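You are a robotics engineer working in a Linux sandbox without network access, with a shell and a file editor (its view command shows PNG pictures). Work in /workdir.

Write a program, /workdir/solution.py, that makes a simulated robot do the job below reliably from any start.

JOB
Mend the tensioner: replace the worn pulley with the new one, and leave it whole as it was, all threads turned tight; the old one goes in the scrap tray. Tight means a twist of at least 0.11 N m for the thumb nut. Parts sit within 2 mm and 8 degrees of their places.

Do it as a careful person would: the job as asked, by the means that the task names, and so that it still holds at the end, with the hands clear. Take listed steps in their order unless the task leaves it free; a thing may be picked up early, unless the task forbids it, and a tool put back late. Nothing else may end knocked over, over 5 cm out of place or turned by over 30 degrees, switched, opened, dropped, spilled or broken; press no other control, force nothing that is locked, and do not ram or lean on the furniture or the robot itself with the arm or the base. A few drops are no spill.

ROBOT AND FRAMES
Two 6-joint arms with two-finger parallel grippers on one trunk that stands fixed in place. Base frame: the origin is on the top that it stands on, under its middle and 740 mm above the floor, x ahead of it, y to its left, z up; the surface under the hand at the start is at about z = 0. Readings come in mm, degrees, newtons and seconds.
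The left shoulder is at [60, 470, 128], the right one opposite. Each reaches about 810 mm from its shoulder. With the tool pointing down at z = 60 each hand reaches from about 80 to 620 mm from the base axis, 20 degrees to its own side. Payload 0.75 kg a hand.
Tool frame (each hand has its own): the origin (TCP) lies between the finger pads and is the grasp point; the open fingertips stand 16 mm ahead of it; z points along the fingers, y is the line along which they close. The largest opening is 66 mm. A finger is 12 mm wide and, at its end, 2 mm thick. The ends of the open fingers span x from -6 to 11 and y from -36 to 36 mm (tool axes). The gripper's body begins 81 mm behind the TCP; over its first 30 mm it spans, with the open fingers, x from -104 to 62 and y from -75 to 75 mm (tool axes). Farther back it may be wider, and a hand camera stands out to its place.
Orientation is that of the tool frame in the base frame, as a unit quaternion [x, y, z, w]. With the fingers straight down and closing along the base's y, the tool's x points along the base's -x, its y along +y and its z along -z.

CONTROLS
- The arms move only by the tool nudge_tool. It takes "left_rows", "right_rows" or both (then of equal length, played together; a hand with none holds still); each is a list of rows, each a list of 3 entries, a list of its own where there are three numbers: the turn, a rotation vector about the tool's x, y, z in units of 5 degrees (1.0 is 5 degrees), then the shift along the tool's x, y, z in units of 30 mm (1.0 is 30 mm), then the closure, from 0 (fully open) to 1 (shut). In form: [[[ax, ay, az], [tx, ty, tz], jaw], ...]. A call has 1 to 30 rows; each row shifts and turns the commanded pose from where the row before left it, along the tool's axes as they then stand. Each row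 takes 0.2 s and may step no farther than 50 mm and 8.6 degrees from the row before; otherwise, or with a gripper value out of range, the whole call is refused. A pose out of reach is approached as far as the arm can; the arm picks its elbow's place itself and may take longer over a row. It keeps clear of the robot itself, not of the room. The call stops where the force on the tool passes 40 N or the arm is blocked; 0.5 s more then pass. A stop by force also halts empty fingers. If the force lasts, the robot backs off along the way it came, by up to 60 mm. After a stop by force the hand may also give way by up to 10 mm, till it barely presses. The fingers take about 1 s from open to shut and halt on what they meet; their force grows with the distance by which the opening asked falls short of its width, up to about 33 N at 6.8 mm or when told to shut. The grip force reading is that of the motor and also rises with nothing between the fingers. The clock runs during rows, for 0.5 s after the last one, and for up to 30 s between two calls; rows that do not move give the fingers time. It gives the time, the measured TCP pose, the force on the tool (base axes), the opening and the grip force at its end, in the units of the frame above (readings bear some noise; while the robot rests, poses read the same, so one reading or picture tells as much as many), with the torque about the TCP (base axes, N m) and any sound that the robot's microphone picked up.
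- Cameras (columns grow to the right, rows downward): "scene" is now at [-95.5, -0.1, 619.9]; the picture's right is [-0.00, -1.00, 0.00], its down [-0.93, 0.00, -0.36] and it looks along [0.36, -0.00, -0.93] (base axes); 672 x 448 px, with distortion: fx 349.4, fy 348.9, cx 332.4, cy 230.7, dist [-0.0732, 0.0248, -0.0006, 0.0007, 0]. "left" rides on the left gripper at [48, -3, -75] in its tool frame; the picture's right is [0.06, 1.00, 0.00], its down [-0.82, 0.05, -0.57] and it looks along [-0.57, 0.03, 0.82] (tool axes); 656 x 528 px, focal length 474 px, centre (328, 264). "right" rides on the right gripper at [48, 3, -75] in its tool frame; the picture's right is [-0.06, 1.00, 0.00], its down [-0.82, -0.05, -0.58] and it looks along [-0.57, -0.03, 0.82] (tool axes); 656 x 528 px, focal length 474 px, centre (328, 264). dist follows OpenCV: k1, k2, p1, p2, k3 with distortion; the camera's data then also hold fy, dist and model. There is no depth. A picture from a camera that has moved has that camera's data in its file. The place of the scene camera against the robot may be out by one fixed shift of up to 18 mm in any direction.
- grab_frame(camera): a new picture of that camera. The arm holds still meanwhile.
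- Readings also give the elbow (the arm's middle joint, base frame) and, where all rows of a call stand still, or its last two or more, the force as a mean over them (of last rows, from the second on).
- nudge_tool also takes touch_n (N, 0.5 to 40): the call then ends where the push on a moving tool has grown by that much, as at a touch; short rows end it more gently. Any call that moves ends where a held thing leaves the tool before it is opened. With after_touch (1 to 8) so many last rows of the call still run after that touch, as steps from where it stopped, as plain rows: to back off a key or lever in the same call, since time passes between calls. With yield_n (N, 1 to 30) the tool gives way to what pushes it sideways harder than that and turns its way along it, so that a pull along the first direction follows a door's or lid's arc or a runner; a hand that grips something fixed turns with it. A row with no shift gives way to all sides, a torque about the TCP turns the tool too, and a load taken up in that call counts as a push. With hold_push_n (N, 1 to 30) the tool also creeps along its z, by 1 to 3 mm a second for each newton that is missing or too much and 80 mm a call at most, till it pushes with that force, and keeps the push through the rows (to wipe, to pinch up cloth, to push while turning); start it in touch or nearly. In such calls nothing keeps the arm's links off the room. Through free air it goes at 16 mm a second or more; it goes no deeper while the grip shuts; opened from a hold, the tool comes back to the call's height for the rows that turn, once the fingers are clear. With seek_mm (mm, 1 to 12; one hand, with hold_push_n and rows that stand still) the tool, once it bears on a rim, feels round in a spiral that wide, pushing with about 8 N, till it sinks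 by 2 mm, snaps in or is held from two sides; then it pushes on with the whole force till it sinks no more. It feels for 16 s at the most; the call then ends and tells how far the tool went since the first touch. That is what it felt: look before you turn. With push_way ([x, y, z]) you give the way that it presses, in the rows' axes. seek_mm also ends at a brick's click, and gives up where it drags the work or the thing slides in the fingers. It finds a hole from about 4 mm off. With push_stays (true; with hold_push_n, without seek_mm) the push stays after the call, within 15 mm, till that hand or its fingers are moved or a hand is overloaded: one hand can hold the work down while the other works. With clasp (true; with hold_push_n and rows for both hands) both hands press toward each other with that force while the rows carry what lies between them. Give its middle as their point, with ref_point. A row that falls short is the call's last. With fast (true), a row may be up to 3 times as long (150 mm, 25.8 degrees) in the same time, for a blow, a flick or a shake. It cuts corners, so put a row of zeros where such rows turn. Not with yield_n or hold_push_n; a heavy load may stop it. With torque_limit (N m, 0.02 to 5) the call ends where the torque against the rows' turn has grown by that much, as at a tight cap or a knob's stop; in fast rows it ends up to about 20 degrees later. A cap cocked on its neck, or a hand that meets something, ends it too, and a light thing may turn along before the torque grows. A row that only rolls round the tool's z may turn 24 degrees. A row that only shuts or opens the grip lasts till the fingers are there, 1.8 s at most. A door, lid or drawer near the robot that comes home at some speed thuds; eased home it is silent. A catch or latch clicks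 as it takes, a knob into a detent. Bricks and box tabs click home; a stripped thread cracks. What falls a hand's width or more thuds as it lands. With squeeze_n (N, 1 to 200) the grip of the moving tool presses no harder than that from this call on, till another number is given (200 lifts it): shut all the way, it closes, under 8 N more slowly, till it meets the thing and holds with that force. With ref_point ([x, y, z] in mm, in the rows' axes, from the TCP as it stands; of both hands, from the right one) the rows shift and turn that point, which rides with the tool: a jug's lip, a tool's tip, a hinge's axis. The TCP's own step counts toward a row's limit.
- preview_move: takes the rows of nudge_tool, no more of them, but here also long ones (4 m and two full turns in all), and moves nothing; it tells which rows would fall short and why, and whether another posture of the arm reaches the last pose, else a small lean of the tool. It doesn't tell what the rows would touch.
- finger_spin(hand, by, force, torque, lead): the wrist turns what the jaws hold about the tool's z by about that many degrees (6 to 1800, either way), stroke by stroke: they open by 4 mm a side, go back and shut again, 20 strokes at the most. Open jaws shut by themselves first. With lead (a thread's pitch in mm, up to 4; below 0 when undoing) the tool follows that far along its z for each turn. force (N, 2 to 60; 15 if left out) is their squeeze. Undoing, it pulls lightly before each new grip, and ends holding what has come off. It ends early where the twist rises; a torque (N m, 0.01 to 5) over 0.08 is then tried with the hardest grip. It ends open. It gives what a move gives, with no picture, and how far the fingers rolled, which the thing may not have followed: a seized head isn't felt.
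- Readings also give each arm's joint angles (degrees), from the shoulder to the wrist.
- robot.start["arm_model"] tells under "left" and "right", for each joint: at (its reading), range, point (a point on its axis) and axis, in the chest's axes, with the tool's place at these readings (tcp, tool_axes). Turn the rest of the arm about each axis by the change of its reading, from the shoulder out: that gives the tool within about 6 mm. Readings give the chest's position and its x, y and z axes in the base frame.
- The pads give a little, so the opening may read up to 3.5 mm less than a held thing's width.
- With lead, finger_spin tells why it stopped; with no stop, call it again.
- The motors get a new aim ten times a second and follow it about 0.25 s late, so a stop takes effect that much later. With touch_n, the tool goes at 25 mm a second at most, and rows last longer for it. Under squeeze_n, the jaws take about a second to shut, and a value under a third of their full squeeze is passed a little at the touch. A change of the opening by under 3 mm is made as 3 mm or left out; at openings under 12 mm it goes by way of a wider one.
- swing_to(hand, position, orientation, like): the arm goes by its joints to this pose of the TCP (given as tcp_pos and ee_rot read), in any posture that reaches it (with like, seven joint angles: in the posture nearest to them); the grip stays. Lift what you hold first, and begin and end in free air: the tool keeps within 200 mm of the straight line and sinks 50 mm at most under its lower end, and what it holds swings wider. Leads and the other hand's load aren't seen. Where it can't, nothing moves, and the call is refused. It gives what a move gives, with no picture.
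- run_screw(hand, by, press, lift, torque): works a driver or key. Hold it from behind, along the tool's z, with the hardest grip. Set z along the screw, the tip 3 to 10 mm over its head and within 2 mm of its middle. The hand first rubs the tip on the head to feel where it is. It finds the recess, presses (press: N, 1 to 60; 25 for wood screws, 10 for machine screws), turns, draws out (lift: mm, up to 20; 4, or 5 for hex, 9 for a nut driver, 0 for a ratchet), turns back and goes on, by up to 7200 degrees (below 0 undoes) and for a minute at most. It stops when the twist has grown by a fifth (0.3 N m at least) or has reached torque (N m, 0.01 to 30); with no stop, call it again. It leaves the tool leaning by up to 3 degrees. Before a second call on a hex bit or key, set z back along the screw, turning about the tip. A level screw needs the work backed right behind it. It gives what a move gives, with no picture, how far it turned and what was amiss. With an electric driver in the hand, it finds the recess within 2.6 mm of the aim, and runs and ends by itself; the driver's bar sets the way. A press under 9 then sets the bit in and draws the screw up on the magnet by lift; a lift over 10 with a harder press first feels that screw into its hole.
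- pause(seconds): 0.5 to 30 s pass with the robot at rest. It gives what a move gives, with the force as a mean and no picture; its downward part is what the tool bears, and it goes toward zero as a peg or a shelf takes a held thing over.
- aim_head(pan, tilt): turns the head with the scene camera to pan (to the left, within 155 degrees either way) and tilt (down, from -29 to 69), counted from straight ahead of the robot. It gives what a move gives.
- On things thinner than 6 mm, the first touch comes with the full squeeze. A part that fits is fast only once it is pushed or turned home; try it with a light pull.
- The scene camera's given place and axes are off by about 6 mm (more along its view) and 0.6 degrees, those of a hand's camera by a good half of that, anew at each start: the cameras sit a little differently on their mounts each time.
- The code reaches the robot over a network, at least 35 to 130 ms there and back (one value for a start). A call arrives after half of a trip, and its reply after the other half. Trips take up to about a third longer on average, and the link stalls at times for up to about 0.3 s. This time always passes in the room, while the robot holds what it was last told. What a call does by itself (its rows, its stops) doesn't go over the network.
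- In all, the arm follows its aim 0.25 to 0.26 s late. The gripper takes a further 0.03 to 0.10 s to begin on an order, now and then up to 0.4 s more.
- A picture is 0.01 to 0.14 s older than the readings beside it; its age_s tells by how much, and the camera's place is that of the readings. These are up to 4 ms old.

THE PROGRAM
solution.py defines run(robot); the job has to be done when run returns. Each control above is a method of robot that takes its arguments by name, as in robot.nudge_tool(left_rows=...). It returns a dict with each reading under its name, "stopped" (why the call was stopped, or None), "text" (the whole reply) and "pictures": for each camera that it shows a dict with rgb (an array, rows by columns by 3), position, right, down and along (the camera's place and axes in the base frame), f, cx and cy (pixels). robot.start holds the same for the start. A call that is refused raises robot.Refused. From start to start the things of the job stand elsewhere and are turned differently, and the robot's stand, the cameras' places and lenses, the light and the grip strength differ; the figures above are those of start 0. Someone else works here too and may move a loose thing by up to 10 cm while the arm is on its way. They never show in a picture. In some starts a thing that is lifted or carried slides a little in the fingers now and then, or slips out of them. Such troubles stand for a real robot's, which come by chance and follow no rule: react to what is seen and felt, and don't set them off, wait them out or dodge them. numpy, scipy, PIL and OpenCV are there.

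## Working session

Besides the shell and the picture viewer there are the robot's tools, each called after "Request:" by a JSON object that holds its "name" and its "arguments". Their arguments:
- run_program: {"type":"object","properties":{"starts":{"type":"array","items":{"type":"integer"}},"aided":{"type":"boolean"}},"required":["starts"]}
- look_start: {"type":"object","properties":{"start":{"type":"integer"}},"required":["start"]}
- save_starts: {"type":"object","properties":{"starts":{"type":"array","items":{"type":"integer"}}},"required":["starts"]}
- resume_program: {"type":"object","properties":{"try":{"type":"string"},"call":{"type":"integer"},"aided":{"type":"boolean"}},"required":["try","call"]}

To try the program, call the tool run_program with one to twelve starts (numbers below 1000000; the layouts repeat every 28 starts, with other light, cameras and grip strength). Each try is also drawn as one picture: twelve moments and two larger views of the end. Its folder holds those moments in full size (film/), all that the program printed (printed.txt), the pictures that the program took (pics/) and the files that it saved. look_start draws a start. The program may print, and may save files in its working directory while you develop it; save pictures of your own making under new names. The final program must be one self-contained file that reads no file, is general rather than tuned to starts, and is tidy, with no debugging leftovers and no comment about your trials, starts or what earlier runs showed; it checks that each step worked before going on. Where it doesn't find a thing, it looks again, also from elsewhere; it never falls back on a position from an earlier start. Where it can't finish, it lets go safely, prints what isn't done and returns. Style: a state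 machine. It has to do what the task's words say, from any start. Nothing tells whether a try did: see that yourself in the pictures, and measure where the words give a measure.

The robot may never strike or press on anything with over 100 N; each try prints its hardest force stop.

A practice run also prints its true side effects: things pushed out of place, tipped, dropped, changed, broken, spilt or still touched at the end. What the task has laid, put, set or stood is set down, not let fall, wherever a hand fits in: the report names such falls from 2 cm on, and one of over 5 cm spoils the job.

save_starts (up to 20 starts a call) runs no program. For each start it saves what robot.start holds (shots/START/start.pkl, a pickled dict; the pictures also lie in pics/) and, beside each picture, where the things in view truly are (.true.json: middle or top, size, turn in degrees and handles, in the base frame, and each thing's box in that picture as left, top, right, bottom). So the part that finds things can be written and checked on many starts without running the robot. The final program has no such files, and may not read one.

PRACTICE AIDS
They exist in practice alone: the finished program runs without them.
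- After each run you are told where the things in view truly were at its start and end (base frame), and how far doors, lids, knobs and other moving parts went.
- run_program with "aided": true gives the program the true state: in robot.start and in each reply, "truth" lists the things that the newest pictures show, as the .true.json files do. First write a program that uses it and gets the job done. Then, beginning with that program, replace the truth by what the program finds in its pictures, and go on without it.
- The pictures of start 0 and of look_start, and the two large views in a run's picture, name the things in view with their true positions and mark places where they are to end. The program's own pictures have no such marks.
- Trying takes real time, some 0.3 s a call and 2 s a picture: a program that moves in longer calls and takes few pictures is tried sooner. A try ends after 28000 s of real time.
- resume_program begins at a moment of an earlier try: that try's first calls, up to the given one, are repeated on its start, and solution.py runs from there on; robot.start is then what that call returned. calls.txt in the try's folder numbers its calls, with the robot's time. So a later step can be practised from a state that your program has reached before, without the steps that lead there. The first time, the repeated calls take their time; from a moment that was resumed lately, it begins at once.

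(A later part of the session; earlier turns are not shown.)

Request:
{"name": "run_program", "arguments": {"starts": [1,9,11,19,2,3,4,6,10,15,22,24], "aided": true}}

```text
start 1: the program ran to its end; ended at 897 s after 636 calls; force stops 0; side effects: none; picture: runs/024_start1/film.png
truly, at the start (base frame, mm): tensioner arm middle [122.0, 33.0, 33.0], turned -101.0 degrees; pulley middle [138.0, 226.0, 21.0], turned -91.0 degrees; pulley middle [115.0, 0.0, 45.0], turned -101.0 degrees; cage side plate middle [122.0, 33.0, 55.0], turned -101.0 degrees; thumb nut middle [129.0, 67.0, 64.0], turned -101.0 degrees; thumb nut middle [115.0, 0.0, 64.0], turned -101.0 degrees; worn pulley middle [129.0, 67.0, 45.0], turned -101.0 degrees; scrap tray top [155.0, -201.0, 4.0], turned -102.0 degrees; tensioner leaflet middle [390.0, -37.0, 133.0], turned -98.0 degrees; scrap tray middle [155.0, -201.0, 13.0], turned -102.0 degrees; spare part board middle [138.0, 226.0, 12.0], turned -91.0 degrees; orange t-shirt middle [304.0, -550.0, 30.0], its own corners (two of the hem, then the upper outer ends) [[226.0, -529.0, 2.0], [292.0, -579.0, 5.0], [291.0, -636.0, 1.0], [248.0, -461.0, 1.0]], the middle of its top edge [402.0, -575.0, 9.0], 18% lying open
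truly, at the end (base frame, mm): tensioner arm middle [121.0, 34.0, 33.0], turned -102.0 degrees; pulley middle [128.0, 67.0, 45.0], turned -102.0 degrees; pulley middle [114.0, 1.0, 45.0], turned -102.0 degrees; cage side plate middle [121.0, 34.0, 55.0], turned -102.0 degrees; thumb nut middle [128.0, 67.0, 64.0], turned -169.0 degrees; thumb nut middle [114.0, 1.0, 64.0], turned -170.0 degrees; worn pulley middle [156.0, -198.0, 8.0], turned -177.0 degrees; scrap tray top [155.0, -197.0, 4.0], turned -102.0 degrees; orange t-shirt middle [304.0, -550.0, 30.0], its own corners (two of the hem, then the upper outer ends) [[226.0, -529.0, 2.0], [292.0, -579.0, 5.0], [291.0, -636.0, 1.0], [248.0, -461.0, 1.0]], the middle of its top edge [402.0, -575.0, 9.0], 18% lying open; spare part board middle [140.0, 228.0, 12.0], turned -91.0 degrees; scrap tray middle [155.0, -197.0, 13.0], turned -102.0 degrees; tensioner leaflet middle [390.0, -37.0, 133.0], turned -98.0 degrees
[701s c501] The first thumb nut is tight at 0.37 N m.
[882s c630] The second thumb nut is tight at 0.24 N m.
[897s c636] The tensioner is mended.
[897s c636] END

start 9: the program ran to its end; ended at 885 s after 627 calls; force stops 0; side effects: none; picture: runs/024_start9/film.png
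truly, at the start (base frame, mm): tensioner arm middle [119.0, 49.0, 33.0], turned -78.0 degrees; pulley middle [105.0, 233.0, 21.0], turned -73.0 degrees; pulley middle [126.0, 16.0, 45.0], turned -78.0 degrees; cage side plate middle [119.0, 49.0, 55.0], turned -78.0 degrees; thumb nut middle [112.0, 82.0, 64.0], turned -78.0 degrees; thumb nut middle [126.0, 16.0, 64.0], turned -78.0 degrees; worn pulley middle [112.0, 82.0, 45.0], turned -78.0 degrees; scrap tray top [139.0, -182.0, 4.0], turned -81.0 degrees; tensioner leaflet middle [387.0, 7.0, 133.0], turned -90.0 degrees; scrap tray middle [139.0, -182.0, 13.0], turned -81.0 degrees; spare part board middle [105.0, 233.0, 12.0], turned -73.0 degrees
truly, at the end (base frame, mm): tensioner arm middle [118.0, 51.0, 33.0], turned -80.0 degrees; pulley middle [112.0, 84.0, 45.0], turned -79.0 degrees; pulley middle [124.0, 17.0, 45.0], turned -80.0 degrees; cage side plate middle [118.0, 51.0, 55.0], turned -80.0 degrees; thumb nut middle [112.0, 84.0, 64.0], turned -173.0 degrees; thumb nut middle [124.0, 17.0, 64.0], turned -156.0 degrees; worn pulley middle [138.0, -182.0, 8.0], turned -125.0 degrees; scrap tray top [139.0, -182.0, 4.0], turned -81.0 degrees; orange t-shirt middle [304.0, -550.0, 30.0], its own corners (two of the hem, then the upper outer ends) [[226.0, -529.0, 2.0], [292.0, -579.0, 5.0], [291.0, -636.0, 1.0], [248.0, -461.0, 1.0]], the middle of its top edge [402.0, -575.0, 9.0], 18% lying open; spare part board middle [105.0, 233.0, 12.0], turned -73.0 degrees; scrap tray middle [139.0, -182.0, 13.0], turned -81.0 degrees; tensioner leaflet middle [387.0, 7.0, 133.0], turned -90.0 degrees
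[686s c487] The first thumb nut is tight at 0.26 N m.
[869s c621] The second thumb nut is tight at 0.25 N m.
[885s c627] The tensioner is mended.
[885s c627] END

start 11: the program ran to its end; ended at 691 s after 465 calls; force stops 0; side effects: none; picture: runs/024_start11/film.png
truly, at the start (base frame, mm): tensioner arm middle [147.0, 7.0, 33.0], turned -81.0 degrees; pulley middle [98.0, 197.0, 21.0], turned -107.0 degrees; pulley middle [152.0, -27.0, 45.0], turned -81.0 degrees; cage side plate middle [147.0, 7.0, 55.0], turned -81.0 degrees; thumb nut middle [142.0, 40.0, 64.0], turned -81.0 degrees; thumb nut middle [152.0, -27.0, 64.0], turned -81.0 degrees; worn pulley middle [142.0, 40.0, 45.0], turned -81.0 degrees; scrap tray top [103.0, -272.0, 4.0], turned -100.0 degrees; tensioner leaflet middle [338.0, -24.0, 133.0], turned -86.0 degrees; spare part board middle [98.0, 197.0, 12.0], turned -107.0 degrees; scrap tray middle [103.0, -272.0, 13.0], turned -100.0 degrees
truly, at the end (base frame, mm): tensioner arm middle [147.0, 7.0, 33.0], turned -81.0 degrees; pulley middle [142.0, 41.0, 45.0], turned -81.0 degrees; pulley middle [152.0, -27.0, 45.0], turned -81.0 degrees; bearing cover middle [-61.0, 266.0, 2.0], turned -143.0 degrees; bearing cover middle [152.0, -27.0, 51.0], turned -81.0 degrees; cage side plate middle [215.0, 332.0, 2.0], turned -40.0 degrees; thumb nut middle [-10.0, 233.0, 7.0], turned -170.0 degrees; thumb nut middle [151.0, -132.0, 7.0], turned -143.0 degrees; worn pulley middle [102.0, -271.0, 8.0], turned -129.0 degrees; scrap tray top [102.0, -267.0, 4.0], turned -100.0 degrees; orange t-shirt middle [304.0, -600.0, 30.0], its own corners (two of the hem, then the upper outer ends) [[226.0, -579.0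, 2.0], [292.0, -629.0, 5.0], [291.0, -686.0, 1.0], [248.0, -511.0, 1.0]], the middle of its top edge [402.0, -625.0, 9.0], 18% lying open; scrap tray middle [102.0, -267.0, 13.0], turned -100.0 degrees; spare part board middle [98.0, 198.0, 12.0], turned -107.0 degrees; tensioner leaflet middle [338.0, -24.0, 133.0], turned -86.0 degrees
[475s c318] PICK_UP: the bearing cover is not in sight
[502s c336] SEARCH: the left arm stopped: stopped in row 15 (left hand): the arm was blocked (upper arm on something outside); the commanded pose is now the measured one
[528s c354] SEARCH: the left arm stopped: stopped in row 15 (left hand): the arm was blocked (upper arm on something outside); the commanded pose is now the measured one
[554s c372] SEARCH: the left arm stopped: stopped in row 15 (left hand): the arm was blocked (upper arm on something outside); the commanded pose is now the measured one
[580s c390] SEARCH: the left arm stopped: stopped in row 15 (left hand): the arm was blocked (upper arm on something outside); the commanded pose is now the measured one
[606s c408] SEARCH: the left arm stopped: stopped in row 15 (left hand): the arm was blocked (upper arm on something outside); the commanded pose is now the measured one
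[632s c426] SEARCH: the left arm stopped: stopped in row 15 (left hand): the arm was blocked (upper arm on something outside); the commanded pose is now the measured one
[659s c444] SEARCH: the left arm stopped: stopped in row 15 (left hand): the arm was blocked (upper arm on something outside); the commanded pose is now the measured one
[686s c462] SEARCH: the left arm stopped: stopped in row 15 (left hand): the arm was blocked (upper arm on something outside); the commanded pose is now the measured one
[691s c465] Not done: the bearing cover is not in its final state, the side plate is not in its final state, the first thumb nut is not in its final state, the second thumb nut is not in its final state
[691s c465] END

start 19: the program ran to its end; ended at 937 s after 667 calls; force stops 0; side effects: none; picture: runs/024_start19/film.png
truly, at the start (base frame, mm): tensioner arm middle [164.0, 37.0, 33.0], turned -114.0 degrees; pulley middle [158.0, 242.0, 21.0], turned -96.0 degrees; pulley middle [151.0, 6.0, 45.0], turned -114.0 degrees; cage side plate middle [164.0, 37.0, 55.0], turned -114.0 degrees; thumb nut middle [178.0, 68.0, 64.0], turned -114.0 degrees; thumb nut middle [151.0, 6.0, 64.0], turned -114.0 degrees; worn pulley middle [178.0, 68.0, 45.0], turned -114.0 degrees; scrap tray top [106.0, -210.0, 4.0], turned -75.0 degrees; tensioner leaflet middle [372.0, 20.0, 133.0], turned -96.0 degrees; spare part board middle [158.0, 242.0, 12.0], turned -96.0 degrees; scrap tray middle [106.0, -210.0, 13.0], turned -75.0 degrees; orange t-shirt middle [303.0, -550.0, 30.0], its own corners (two of the hem, then the upper outer ends) [[226.0, -529.0, 2.0], [292.0, -579.0, 5.0], [291.0, -636.0, 1.0], [248.0, -461.0, 1.0]], the middle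 of its top edge [402.0, -575.0, 9.0], 18% lying open
truly, at the end (base frame, mm): tensioner arm middle [195.0, 60.0, 33.0], turned -123.0 degrees; pulley middle [213.0, 88.0, 45.0], turned -122.0 degrees; pulley middle [176.0, 31.0, 45.0], turned -123.0 degrees; cage side plate middle [194.0, 60.0, 55.0], turned -123.0 degrees; thumb nut middle [213.0, 88.0, 64.0], turned 171.0 degrees; thumb nut middle [176.0, 31.0, 64.0], turned 166.0 degrees; worn pulley middle [104.0, -207.0, 8.0], turned -118.0 degrees; scrap tray top [104.0, -206.0, 4.0], turned -75.0 degrees; orange t-shirt middle [303.0, -550.0, 30.0], its own corners (two of the hem, then the upper outer ends) [[226.0, -529.0, 2.0], [292.0, -579.0, 5.0], [291.0, -636.0, 1.0], [248.0, -461.0, 1.0]], the middle of its top edge [402.0, -575.0, 9.0], 18% lying open; spare part board middle [158.0, 242.0, 12.0], turned -96.0 degrees; scrap tray middle [104.0, -206.0, 13.0], turned -75.0 degrees; tensioner leaflet middle [372.0, 20.0, 133.0], turned -96.0 degrees
[723s c513] TIGHTEN: the left hand does not get into place
[759s c546] The first thumb nut is tight at 0.34 N m.
[921s c661] The second thumb nut is tight at 0.23 N m.
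[937s c667] The tensioner is mended.
[937s c667] END

start 2: the program ran to its end; ended at 917 s after 667 calls; force stops 0; side effects: none; picture: runs/024_start2/film.png
truly, at the start (base frame, mm): tensioner arm middle [151.0, 34.0, 33.0], turned -55.0 degrees; pulley middle [97.0, 238.0, 21.0], turned -103.0 degrees; pulley middle [171.0, 7.0, 45.0], turned -55.0 degrees; cage side plate middle [151.0, 34.0, 55.0], turned -55.0 degrees; thumb nut middle [132.0, 62.0, 64.0], turned -55.0 degrees; thumb nut middle [171.0, 7.0, 64.0], turned -55.0 degrees; worn pulley middle [132.0, 62.0, 45.0], turned -55.0 degrees; scrap tray top [106.0, -156.0, 4.0], turned -74.0 degrees; tensioner leaflet middle [388.0, 35.0, 133.0], turned -95.0 degrees; scrap tray middle [106.0, -156.0, 13.0], turned -74.0 degrees; spare part board middle [97.0, 238.0, 12.0], turned -103.0 degrees; orange t-shirt middle [304.0, -550.0, 30.0], its own corners (two of the hem, then the upper outer ends) [[226.0, -529.0, 2.0], [292.0, -579.0, 5.0], [291.0, -636.0, 1.0], [248.0, -461.0, 1.0]], the middle of its top edge [402.0, -575.0, 9.0], 18% lying open
truly, at the end (base frame, mm): tensioner arm middle [151.0, 36.0, 33.0], turned -55.0 degrees; pulley middle [131.0, 64.0, 45.0], turned -114.0 degrees; pulley middle [171.0, 8.0, 45.0], turned -55.0 degrees; cage side plate middle [151.0, 36.0, 55.0], turned -55.0 degrees; thumb nut middle [131.0, 64.0, 64.0], turned -117.0 degrees; thumb nut middle [171.0, 8.0, 64.0], turned -40.0 degrees; worn pulley middle [104.0, -154.0, 8.0], turned -59.0 degrees; scrap tray top [104.0, -152.0, 4.0], turned -74.0 degrees; orange t-shirt middle [304.0, -550.0, 30.0], its own corners (two of the hem, then the upper outer ends) [[226.0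, -529.0, 2.0], [292.0, -579.0, 5.0], [291.0, -636.0, 1.0], [248.0, -461.0, 1.0]], the middle of its top edge [402.0, -575.0, 9.0], 18% lying open; spare part board middle [96.0, 238.0, 12.0], turned -103.0 degrees; scrap tray middle [104.0, -152.0, 13.0], turned -74.0 degrees; tensioner leaflet middle [388.0, 35.0, 133.0], turned -95.0 degrees
[691s c511] The first thumb nut is tight at 0.23 N m.
[702s c519] PICK_UP: the second thumb nut is not in sight
[901s c661] The second thumb nut is tight at 0.23 N m.
[917s c667] The tensioner is mended.
[917s c667] END

start 3: the program ran to its end; ended at 945 s after 704 calls; force stops 0; side effects: none; picture: runs/024_start3/film.png
truly, at the start (base frame, mm): tensioner arm middle [184.0, 30.0, 33.0], turned -69.0 degrees; pulley middle [74.0, 211.0, 21.0], turned -97.0 degrees; pulley middle [196.0, -1.0, 45.0], turned -69.0 degrees; cage side plate middle [184.0, 30.0, 55.0], turned -69.0 degrees; thumb nut middle [172.0, 62.0, 64.0], turned -69.0 degrees; thumb nut middle [196.0, -1.0, 64.0], turned -69.0 degrees; worn pulley middle [172.0, 62.0, 45.0], turned -69.0 degrees; scrap tray top [145.0, -211.0, 4.0], turned -120.0 degrees; tensioner leaflet middle [397.0, 36.0, 133.0], turned -86.0 degrees; scrap tray middle [145.0, -211.0, 13.0], turned -120.0 degrees; spare part board middle [74.0, 211.0, 12.0], turned -97.0 degrees
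truly, at the end (base frame, mm): tensioner arm middle [198.0, 38.0, 33.0], turned -79.0 degrees; pulley middle [192.0, 72.0, 45.0], turned -80.0 degrees; pulley middle [204.0, 5.0, 45.0], turned -80.0 degrees; cage side plate middle [198.0, 38.0, 55.0], turned -80.0 degrees; thumb nut middle [192.0, 72.0, 64.0], turned -151.0 degrees; thumb nut middle [205.0, 5.0, 64.0], turned -155.0 degrees; worn pulley middle [147.0, -214.0, 8.0], turned -14.0 degrees; scrap tray top [145.0, -211.0, 4.0], turned -120.0 degrees; orange t-shirt middle [304.0, -550.0, 30.0], its own corners (two of the hem, then the upper outer ends) [[226.0, -529.0, 2.0], [292.0, -579.0, 5.0], [291.0, -636.0, 1.0], [248.0, -461.0, 1.0]], the middle of its top edge [402.0, -575.0, 9.0], 18% lying open; scrap tray middle [145.0, -211.0, 13.0], turned -120.0 degrees; spare part board middle [74.0, 211.0, 12.0], turned -97.0 degrees; tensioner leaflet middle [397.0, 36.0, 133.0], turned -86.0 degrees
[536s c392] MOUNT: the side plate stands 2.4 mm too high
[738s c552] SCREW_DOWN: the left hand does not get into place
[771s c584] The first thumb nut is tight at 0.36 N m.
[929s c698] The second thumb nut is tight at 0.26 N m.
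[944s c704] The tensioner is mended.
[944s c704] END

start 4: the program ran to its end; ended at 957 s after 678 calls; force stops 0; side effects: none; picture: runs/024_start4/film.png
truly, at the start (base frame, mm): tensioner arm middle [141.0, 35.0, 33.0], turned -106.0 degrees; pulley middle [115.0, 208.0, 21.0], turned -95.0 degrees; pulley middle [132.0, 2.0, 45.0], turned -106.0 degrees; cage side plate middle [141.0, 35.0, 55.0], turned -106.0 degrees; thumb nut middle [151.0, 67.0, 64.0], turned -106.0 degrees; thumb nut middle [132.0, 2.0, 64.0], turned -106.0 degrees; worn pulley middle [151.0, 67.0, 45.0], turned -106.0 degrees; scrap tray top [92.0, -147.0, 4.0], turned -92.0 degrees; tensioner leaflet middle [366.0, -27.0, 133.0], turned -82.0 degrees; spare part board middle [115.0, 208.0, 12.0], turned -95.0 degrees; scrap tray middle [92.0, -147.0, 13.0], turned -92.0 degrees
truly, at the end (base frame, mm): tensioner arm middle [141.0, 35.0, 33.0], turned -107.0 degrees; pulley middle [150.0, 68.0, 45.0], turned -166.0 degrees; pulley middle [131.0, 3.0, 45.0], turned -107.0 degrees; cage side plate middle [141.0, 36.0, 55.0], turned -107.0 degrees; thumb nut middle [151.0, 68.0, 64.0], turned -172.0 degrees; thumb nut middle [131.0, 3.0, 64.0], turned -174.0 degrees; worn pulley middle [91.0, -148.0, 8.0], turned -166.0 degrees; scrap tray top [92.0, -147.0, 4.0], turned -92.0 degrees; orange t-shirt middle [304.0, -550.0, 30.0], its own corners (two of the hem, then the upper outer ends) [[226.0, -529.0, 2.0], [292.0, -579.0, 5.0], [291.0, -636.0, 1.0], [248.0, -461.0, 1.0]], the middle of its top edge [402.0, -575.0, 9.0], 18% lying open; spare part board middle [115.0, 209.0, 12.0], turned -95.0 degrees; scrap tray middle [92.0, -147.0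, 13.0], turned -92.0 degrees; tensioner leaflet middle [366.0, -27.0, 133.0], turned -82.0 degrees
[741s c526] The first thumb nut is tight at 0.33 N m.
[940s c672] The second thumb nut is tight at 0.30 N m.
[956s c678] The tensioner is mended.
[956s c678] END

start 6: the program ran to its end; ended at 925 s after 650 calls; force stops 0; side effects: none; picture: runs/024_start6/film.png
truly, at the start (base frame, mm): tensioner arm middle [189.0, 71.0, 33.0], turned -82.0 degrees; pulley middle [68.0, 284.0, 21.0], turned -78.0 degrees; pulley middle [194.0, 38.0, 45.0], turned -82.0 degrees; cage side plate middle [189.0, 71.0, 55.0], turned -82.0 degrees; thumb nut middle [185.0, 105.0, 64.0], turned -82.0 degrees; thumb nut middle [194.0, 38.0, 64.0], turned -82.0 degrees; worn pulley middle [185.0, 105.0, 45.0], turned -82.0 degrees; scrap tray top [115.0, -132.0, 4.0], turned -86.0 degrees; tensioner leaflet middle [394.0, 91.0, 133.0], turned -100.0 degrees; scrap tray middle [115.0, -132.0, 13.0], turned -86.0 degrees; spare part board middle [68.0, 284.0, 12.0], turned -78.0 degrees
truly, at the end (base frame, mm): tensioner arm middle [188.0, 72.0, 33.0], turned -82.0 degrees; pulley middle [184.0, 106.0, 45.0], turned -83.0 degrees; pulley middle [193.0, 39.0, 45.0], turned -82.0 degrees; cage side plate middle [188.0, 72.0, 55.0], turned -82.0 degrees; thumb nut middle [184.0, 106.0, 64.0], turned -144.0 degrees; thumb nut middle [193.0, 39.0, 64.0], turned -147.0 degrees; worn pulley middle [116.0, -133.0, 8.0], turned -117.0 degrees; scrap tray top [115.0, -132.0, 4.0], turned -86.0 degrees; orange t-shirt middle [304.0, -450.0, 30.0], its own corners (two of the hem, then the upper outer ends) [[226.0, -429.0, 2.0], [292.0, -479.0, 5.0],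 [291.0, -536.0, 1.0], [248.0, -361.0, 1.0]], the middle of its top edge [402.0, -475.0, 9.0], 18% lying open; spare part board middle [68.0, 284.0, 12.0], turned -78.0 degrees; tensioner leaflet middle [394.0, 91.0, 133.0], turned -100.0 degrees; scrap tray middle [115.0, -132.0, 13.0], turned -86.0 degrees
[691s c490] The first thumb nut is tight at 0.35 N m.
[890s c633] The second thumb nut is tight at 0.24 N m.
[924s c650] The tensioner is mended.
[924s c650] END

start 10: the program ran to its end; ended at 861 s after 612 calls; force stops 0; side effects: none; picture: runs/024_start10/film.png
truly, at the start (base frame, mm): tensioner arm middle [188.0, -42.0, 33.0], turned -111.0 degrees; pulley middle [146.0, 168.0, 21.0], turned -86.0 degrees; pulley middle [176.0, -73.0, 45.0], turned -111.0 degrees; cage side plate middle [188.0, -42.0, 55.0], turned -111.0 degrees; thumb nut middle [200.0, -10.0, 64.0], turned -111.0 degrees; thumb nut middle [176.0, -73.0, 64.0], turned -111.0 degrees; worn pulley middle [200.0, -10.0, 45.0], turned -111.0 degrees; scrap tray top [110.0, -227.0, 4.0], turned -79.0 degrees; tensioner leaflet middle [392.0, -81.0, 133.0], turned -94.0 degrees; spare part board middle [146.0, 168.0, 12.0], turned -86.0 degrees; scrap tray middle [110.0, -227.0, 13.0], turned -79.0 degrees; orange t-shirt middle [304.0, -650.0, 30.0], its own corners (two of the hem, then the upper outer ends) [[226.0, -629.0, 2.0], [292.0, -679.0, 5.0], [291.0, -736.0, 1.0], [248.0, -561.0, 1.0]], the middle of its top edge [402.0, -675.0, 9.0], 18% lying open
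truly, at the end (base frame, mm): tensioner arm middle [188.0, -42.0, 33.0], turned -111.0 degrees; pulley middle [201.0, -10.0, 45.0], turned -51.0 degrees; pulley middle [176.0, -73.0, 45.0], turned -111.0 degrees; cage side plate middle [188.0, -41.0, 55.0], turned -111.0 degrees; thumb nut middle [200.0, -10.0, 64.0], turned -178.0 degrees; thumb nut middle [176.0, -73.0, 64.0], turned -174.0 degrees; worn pulley middle [109.0, -225.0, 8.0], turned -153.0 degrees; scrap tray top [108.0, -223.0, 4.0], turned -79.0 degrees; orange t-shirt middle [304.0, -650.0, 30.0], its own corners (two of the hem, then the upper outer ends) [[226.0, -629.0, 2.0], [292.0, -679.0, 5.0], [291.0, -736.0, 1.0], [248.0, -561.0, 1.0]], the middle of its top edge [402.0, -675.0, 9.0], 18% lying open; scrap tray middle [108.0, -223.0, 13.0], turned -79.0 degrees; spare part board middle [146.0, 168.0, 12.0], turned -86.0 degrees; tensioner leaflet middle [392.0, -81.0, 133.0], turned -94.0 degrees
[700s c499] The first thumb nut is tight at 0.22 N m.
[847s c606] The second thumb nut is tight at 0.24 N m.
[861s c612] The tensioner is mended.
[861s c612] END

start 15: the program ran to its end; ended at 943 s after 646 calls; force stops 0; side effects: none; picture: runs/024_start15/film.png
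truly, at the start (base frame, mm): tensioner arm middle [158.0, -5.0, 33.0], turned -137.0 degrees; pulley middle [137.0, 217.0, 21.0], turned -120.0 degrees; pulley middle [133.0, -28.0, 45.0], turned -137.0 degrees; cage side plate middle [158.0, -5.0, 55.0], turned -137.0 degrees; thumb nut middle [183.0, 18.0, 64.0], turned -137.0 degrees; thumb nut middle [133.0, -28.0, 64.0], turned -137.0 degrees; worn pulley middle [183.0, 18.0, 45.0], turned -137.0 degrees; scrap tray top [115.0, -227.0, 4.0], turned -65.0 degrees; tensioner leaflet middle [380.0, -13.0, 133.0], turned -92.0 degrees; scrap tray middle [115.0, -227.0, 13.0], turned -65.0 degrees; spare part board middle [137.0, 217.0, 12.0], turned -120.0 degrees; orange t-shirt middle [304.0, -550.0, 30.0], its own corners (two of the hem, then the upper outer ends) [[226.0, -529.0, 2.0], [292.0, -579.0, 5.0], [291.0, -636.0, 1.0], [248.0, -461.0, 1.0]], the middle of its top edge [402.0, -575.0, 9.0], 18% lying open
truly, at the end (base frame, mm): tensioner arm middle [163.0, -8.0, 33.0], turned -140.0 degrees; pulley middle [189.0, 14.0, 45.0], turned -140.0 degrees; pulley middle [137.0, -30.0, 45.0], turned -140.0 degrees; cage side plate middle [163.0, -8.0, 55.0], turned -140.0 degrees; thumb nut middle [189.0, 13.0, 64.0], turned 158.0 degrees; thumb nut middle [137.0, -30.0, 64.0], turned 158.0 degrees; worn pulley middle [113.0, -225.0, 8.0], turned -170.0 degrees; scrap tray top [112.0, -223.0, 4.0], turned -65.0 degrees; orange t-shirt middle [304.0, -550.0, 30.0], its own corners (two of the hem, then the upper outer ends) [[226.0, -529.0, 2.0], [292.0, -579.0, 5.0], [291.0, -636.0, 1.0], [248.0, -461.0, 1.0]], the middle of its top edge [402.0, -575.0, 9.0], 18% lying open; spare part board middle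 [137.0, 218.0, 12.0], turned -120.0 degrees; scrap tray middle [112.0, -223.0, 13.0], turned -65.0 degrees; tensioner leaflet middle [380.0, -13.0, 133.0], turned -92.0 degrees
[722s c496] SCREW_DOWN: the left arm stopped: stopped in row 1 (left hand): the held thing left the tool; the commanded pose is now the measured one
[752s c519] The first thumb nut is tight at 0.26 N m.
[928s c640] The second thumb nut is tight at 0.23 N m.
[943s c646] The tensioner is mended.
[943s c646] END

start 22: the program ran to its end; ended at 878 s after 631 calls; force stops 0; side effects: none; picture: runs/024_start22/film.png
truly, at the start (base frame, mm): tensioner arm middle [209.0, 91.0, 33.0], turned -93.0 degrees; pulley middle [148.0, 290.0, 21.0], turned -120.0 degrees; pulley middle [207.0, 57.0, 45.0], turned -93.0 degrees; cage side plate middle [209.0, 91.0, 55.0], turned -93.0 degrees; thumb nut middle [210.0, 125.0, 64.0], turned -93.0 degrees; thumb nut middle [207.0, 57.0, 64.0], turned -93.0 degrees; worn pulley middle [210.0, 125.0, 45.0], turned -93.0 degrees; scrap tray top [143.0, -139.0, 4.0], turned -85.0 degrees; tensioner leaflet middle [397.0, 82.0, 133.0], turned -84.0 degrees; scrap tray middle [143.0, -139.0, 13.0], turned -85.0 degrees; spare part board middle [148.0, 290.0, 12.0], turned -120.0 degrees; orange t-shirt middle [304.0, -450.0, 30.0], its own corners (two of the hem, then the upper outer ends) [[226.0, -429.0, 2.0], [292.0, -479.0, 5.0], [291.0, -536.0, 1.0], [248.0, -361.0, 1.0]], the middle of its top edge [402.0, -475.0, 9.0], 18% lying open
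truly, at the end (base frame, mm): tensioner arm middle [207.0, 92.0, 33.0], turned -94.0 degrees; pulley middle [210.0, 125.0, 45.0], turned -154.0 degrees; pulley middle [205.0, 58.0, 45.0], turned -94.0 degrees; cage side plate middle [207.0, 92.0, 55.0], turned -94.0 degrees; thumb nut middle [210.0, 126.0, 64.0], turned -177.0 degrees; thumb nut middle [205.0, 58.0, 64.0], turned -171.0 degrees; worn pulley middle [144.0, -138.0, 8.0], turned -115.0 degrees; scrap tray top [146.0, -138.0, 4.0], turned -85.0 degrees; orange t-shirt middle [304.0, -450.0, 30.0], its own corners (two of the hem, then the upper outer ends) [[226.0, -429.0, 2.0], [292.0, -479.0, 5.0], [291.0, -536.0, 1.0], [248.0, -361.0, 1.0]], the middle of its top edge [402.0, -475.0, 9.0], 18% lying open; spare part board middle [148.0, 290.0, 12.0], turned -120.0 degrees; scrap tray middle [146.0, -138.0, 13.0], turned -85.0 degrees; tensioner leaflet middle [397.0, 82.0, 133.0], turned -84.0 degrees
[669s c487] The first thumb nut is tight at 0.23 N m.
[844s c614] The second thumb nut is tight at 0.24 N m.
[878s c631] The tensioner is mended.
[878s c631] END

start 24: the program ran to its end; ended at 901 s after 664 calls; force stops 0; side effects: none; picture: runs/024_start24/film.png
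truly, at the start (base frame, mm): tensioner arm middle [181.0, 37.0, 33.0], turned -111.0 degrees; pulley middle [63.0, 219.0, 21.0], turned -107.0 degrees; pulley middle [169.0, 5.0, 45.0], turned -111.0 degrees; cage side plate middle [181.0, 37.0, 55.0], turned -111.0 degrees; thumb nut middle [193.0, 68.0, 64.0], turned -111.0 degrees; thumb nut middle [169.0, 5.0, 64.0], turned -111.0 degrees; worn pulley middle [193.0, 68.0, 45.0], turned -111.0 degrees; scrap tray top [137.0, -195.0, 4.0], turned -54.0 degrees; tensioner leaflet middle [387.0, 3.0, 133.0], turned -87.0 degrees; scrap tray middle [137.0, -195.0, 13.0], turned -54.0 degrees; spare part board middle [63.0, 219.0, 12.0], turned -107.0 degrees; orange t-shirt middle [303.0, -500.0, 30.0], its own corners (two of the hem, then the upper outer ends) [[226.0, -479.0, 2.0], [292.0, -529.0, 5.0], [291.0, -586.0, 1.0], [248.0, -411.0, 1.0]], the middle of its top edge [402.0, -525.0, 9.0], 18% lying open
truly, at the end (base frame, mm): tensioner arm middle [180.0, 37.0, 33.0], turned -111.0 degrees; pulley middle [193.0, 69.0, 45.0], turned -112.0 degrees; pulley middle [168.0, 6.0, 45.0], turned -111.0 degrees; cage side plate middle [180.0, 38.0, 55.0], turned -111.0 degrees; thumb nut middle [193.0, 69.0, 64.0], turned -178.0 degrees; thumb nut middle [168.0, 6.0, 64.0], turned -178.0 degrees; worn pulley middle [135.0, -194.0, 8.0], turned -129.0 degrees; scrap tray top [137.0, -194.0, 4.0], turned -54.0 degrees; orange t-shirt middle [303.0, -500.0, 30.0], its own corners (two of the hem, then the upper outer ends) [[226.0, -479.0, 2.0], [292.0, -529.0, 5.0], [291.0, -586.0, 1.0], [248.0, -411.0, 1.0]], the middle of its top edge [402.0, -525.0, 9.0], 18% lying open; scrap tray middle [137.0, -194.0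, 13.0], turned -54.0 degrees; spare part board middle [63.0, 219.0, 12.0], turned -107.0 degrees
[721s c538] The first thumb nut is tight at 0.33 N m.
[885s c658] The second thumb nut is tight at 0.23 N m.
[900s c664] The tensioner is mended.
[900s c664] END
```

```bash
cd /workdir; ls; ls dev dev/src; wc -l dev/src/*.py; ls runs | tail -30
```

```text
__pycache__
dev
pics
runs
shots
solution.py
start0
summ.py
summ.txt
dev:
E0.npy
G.pkl
an10.py
an11.py
an12.py
an13.py
an5.py
an6.py
an7.py
an8.py
an9.py
att.py
base0.py
build.sh
calls.py
dbg.py
e1.py
e2.py
e3.py
e4.py
e5.py
e6.py
e7.py
ev.py
ev2.py
ev3.py
evs.py
fing.py
fing2.py
geo1.py
geo2.py
geo3.py
jl.py
kin.py
kin2.py
ld.py
lg.sh
mkresume.py
mkset.py
mock.py
moved.py
multi.py
resume.py
ringfit.py
set.pkl
show.py
src
sub.py
t_scene.py
vlib.py
x1.py
x2.py
x3.py
x4.py

dev/src:
a_geom.py
b_shapes.py
c_view.py
d_scene.py
e_arm.py
f_work.py
g_job.py
   83 dev/src/a_geom.py
  156 dev/src/b_shapes.py
  213 dev/src/c_view.py
  106 dev/src/d_scene.py
  334 dev/src/e_arm.py
  280 dev/src/f_work.py
  468 dev/src/g_job.py
 1640 total
021_start12
021_start17
021_start25
021_start5
021_start7
022_start0
023_start1
023_start11
023_start13
023_start14
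023_start16
023_start18
023_start19
023_start20
023_start21
023_start23
023_start8
023_start9
024_start1
024_start10
024_start11
024_start15
024_start19
024_start2
024_start22
024_start24
024_start3
024_start4
024_start6
024_start9
```

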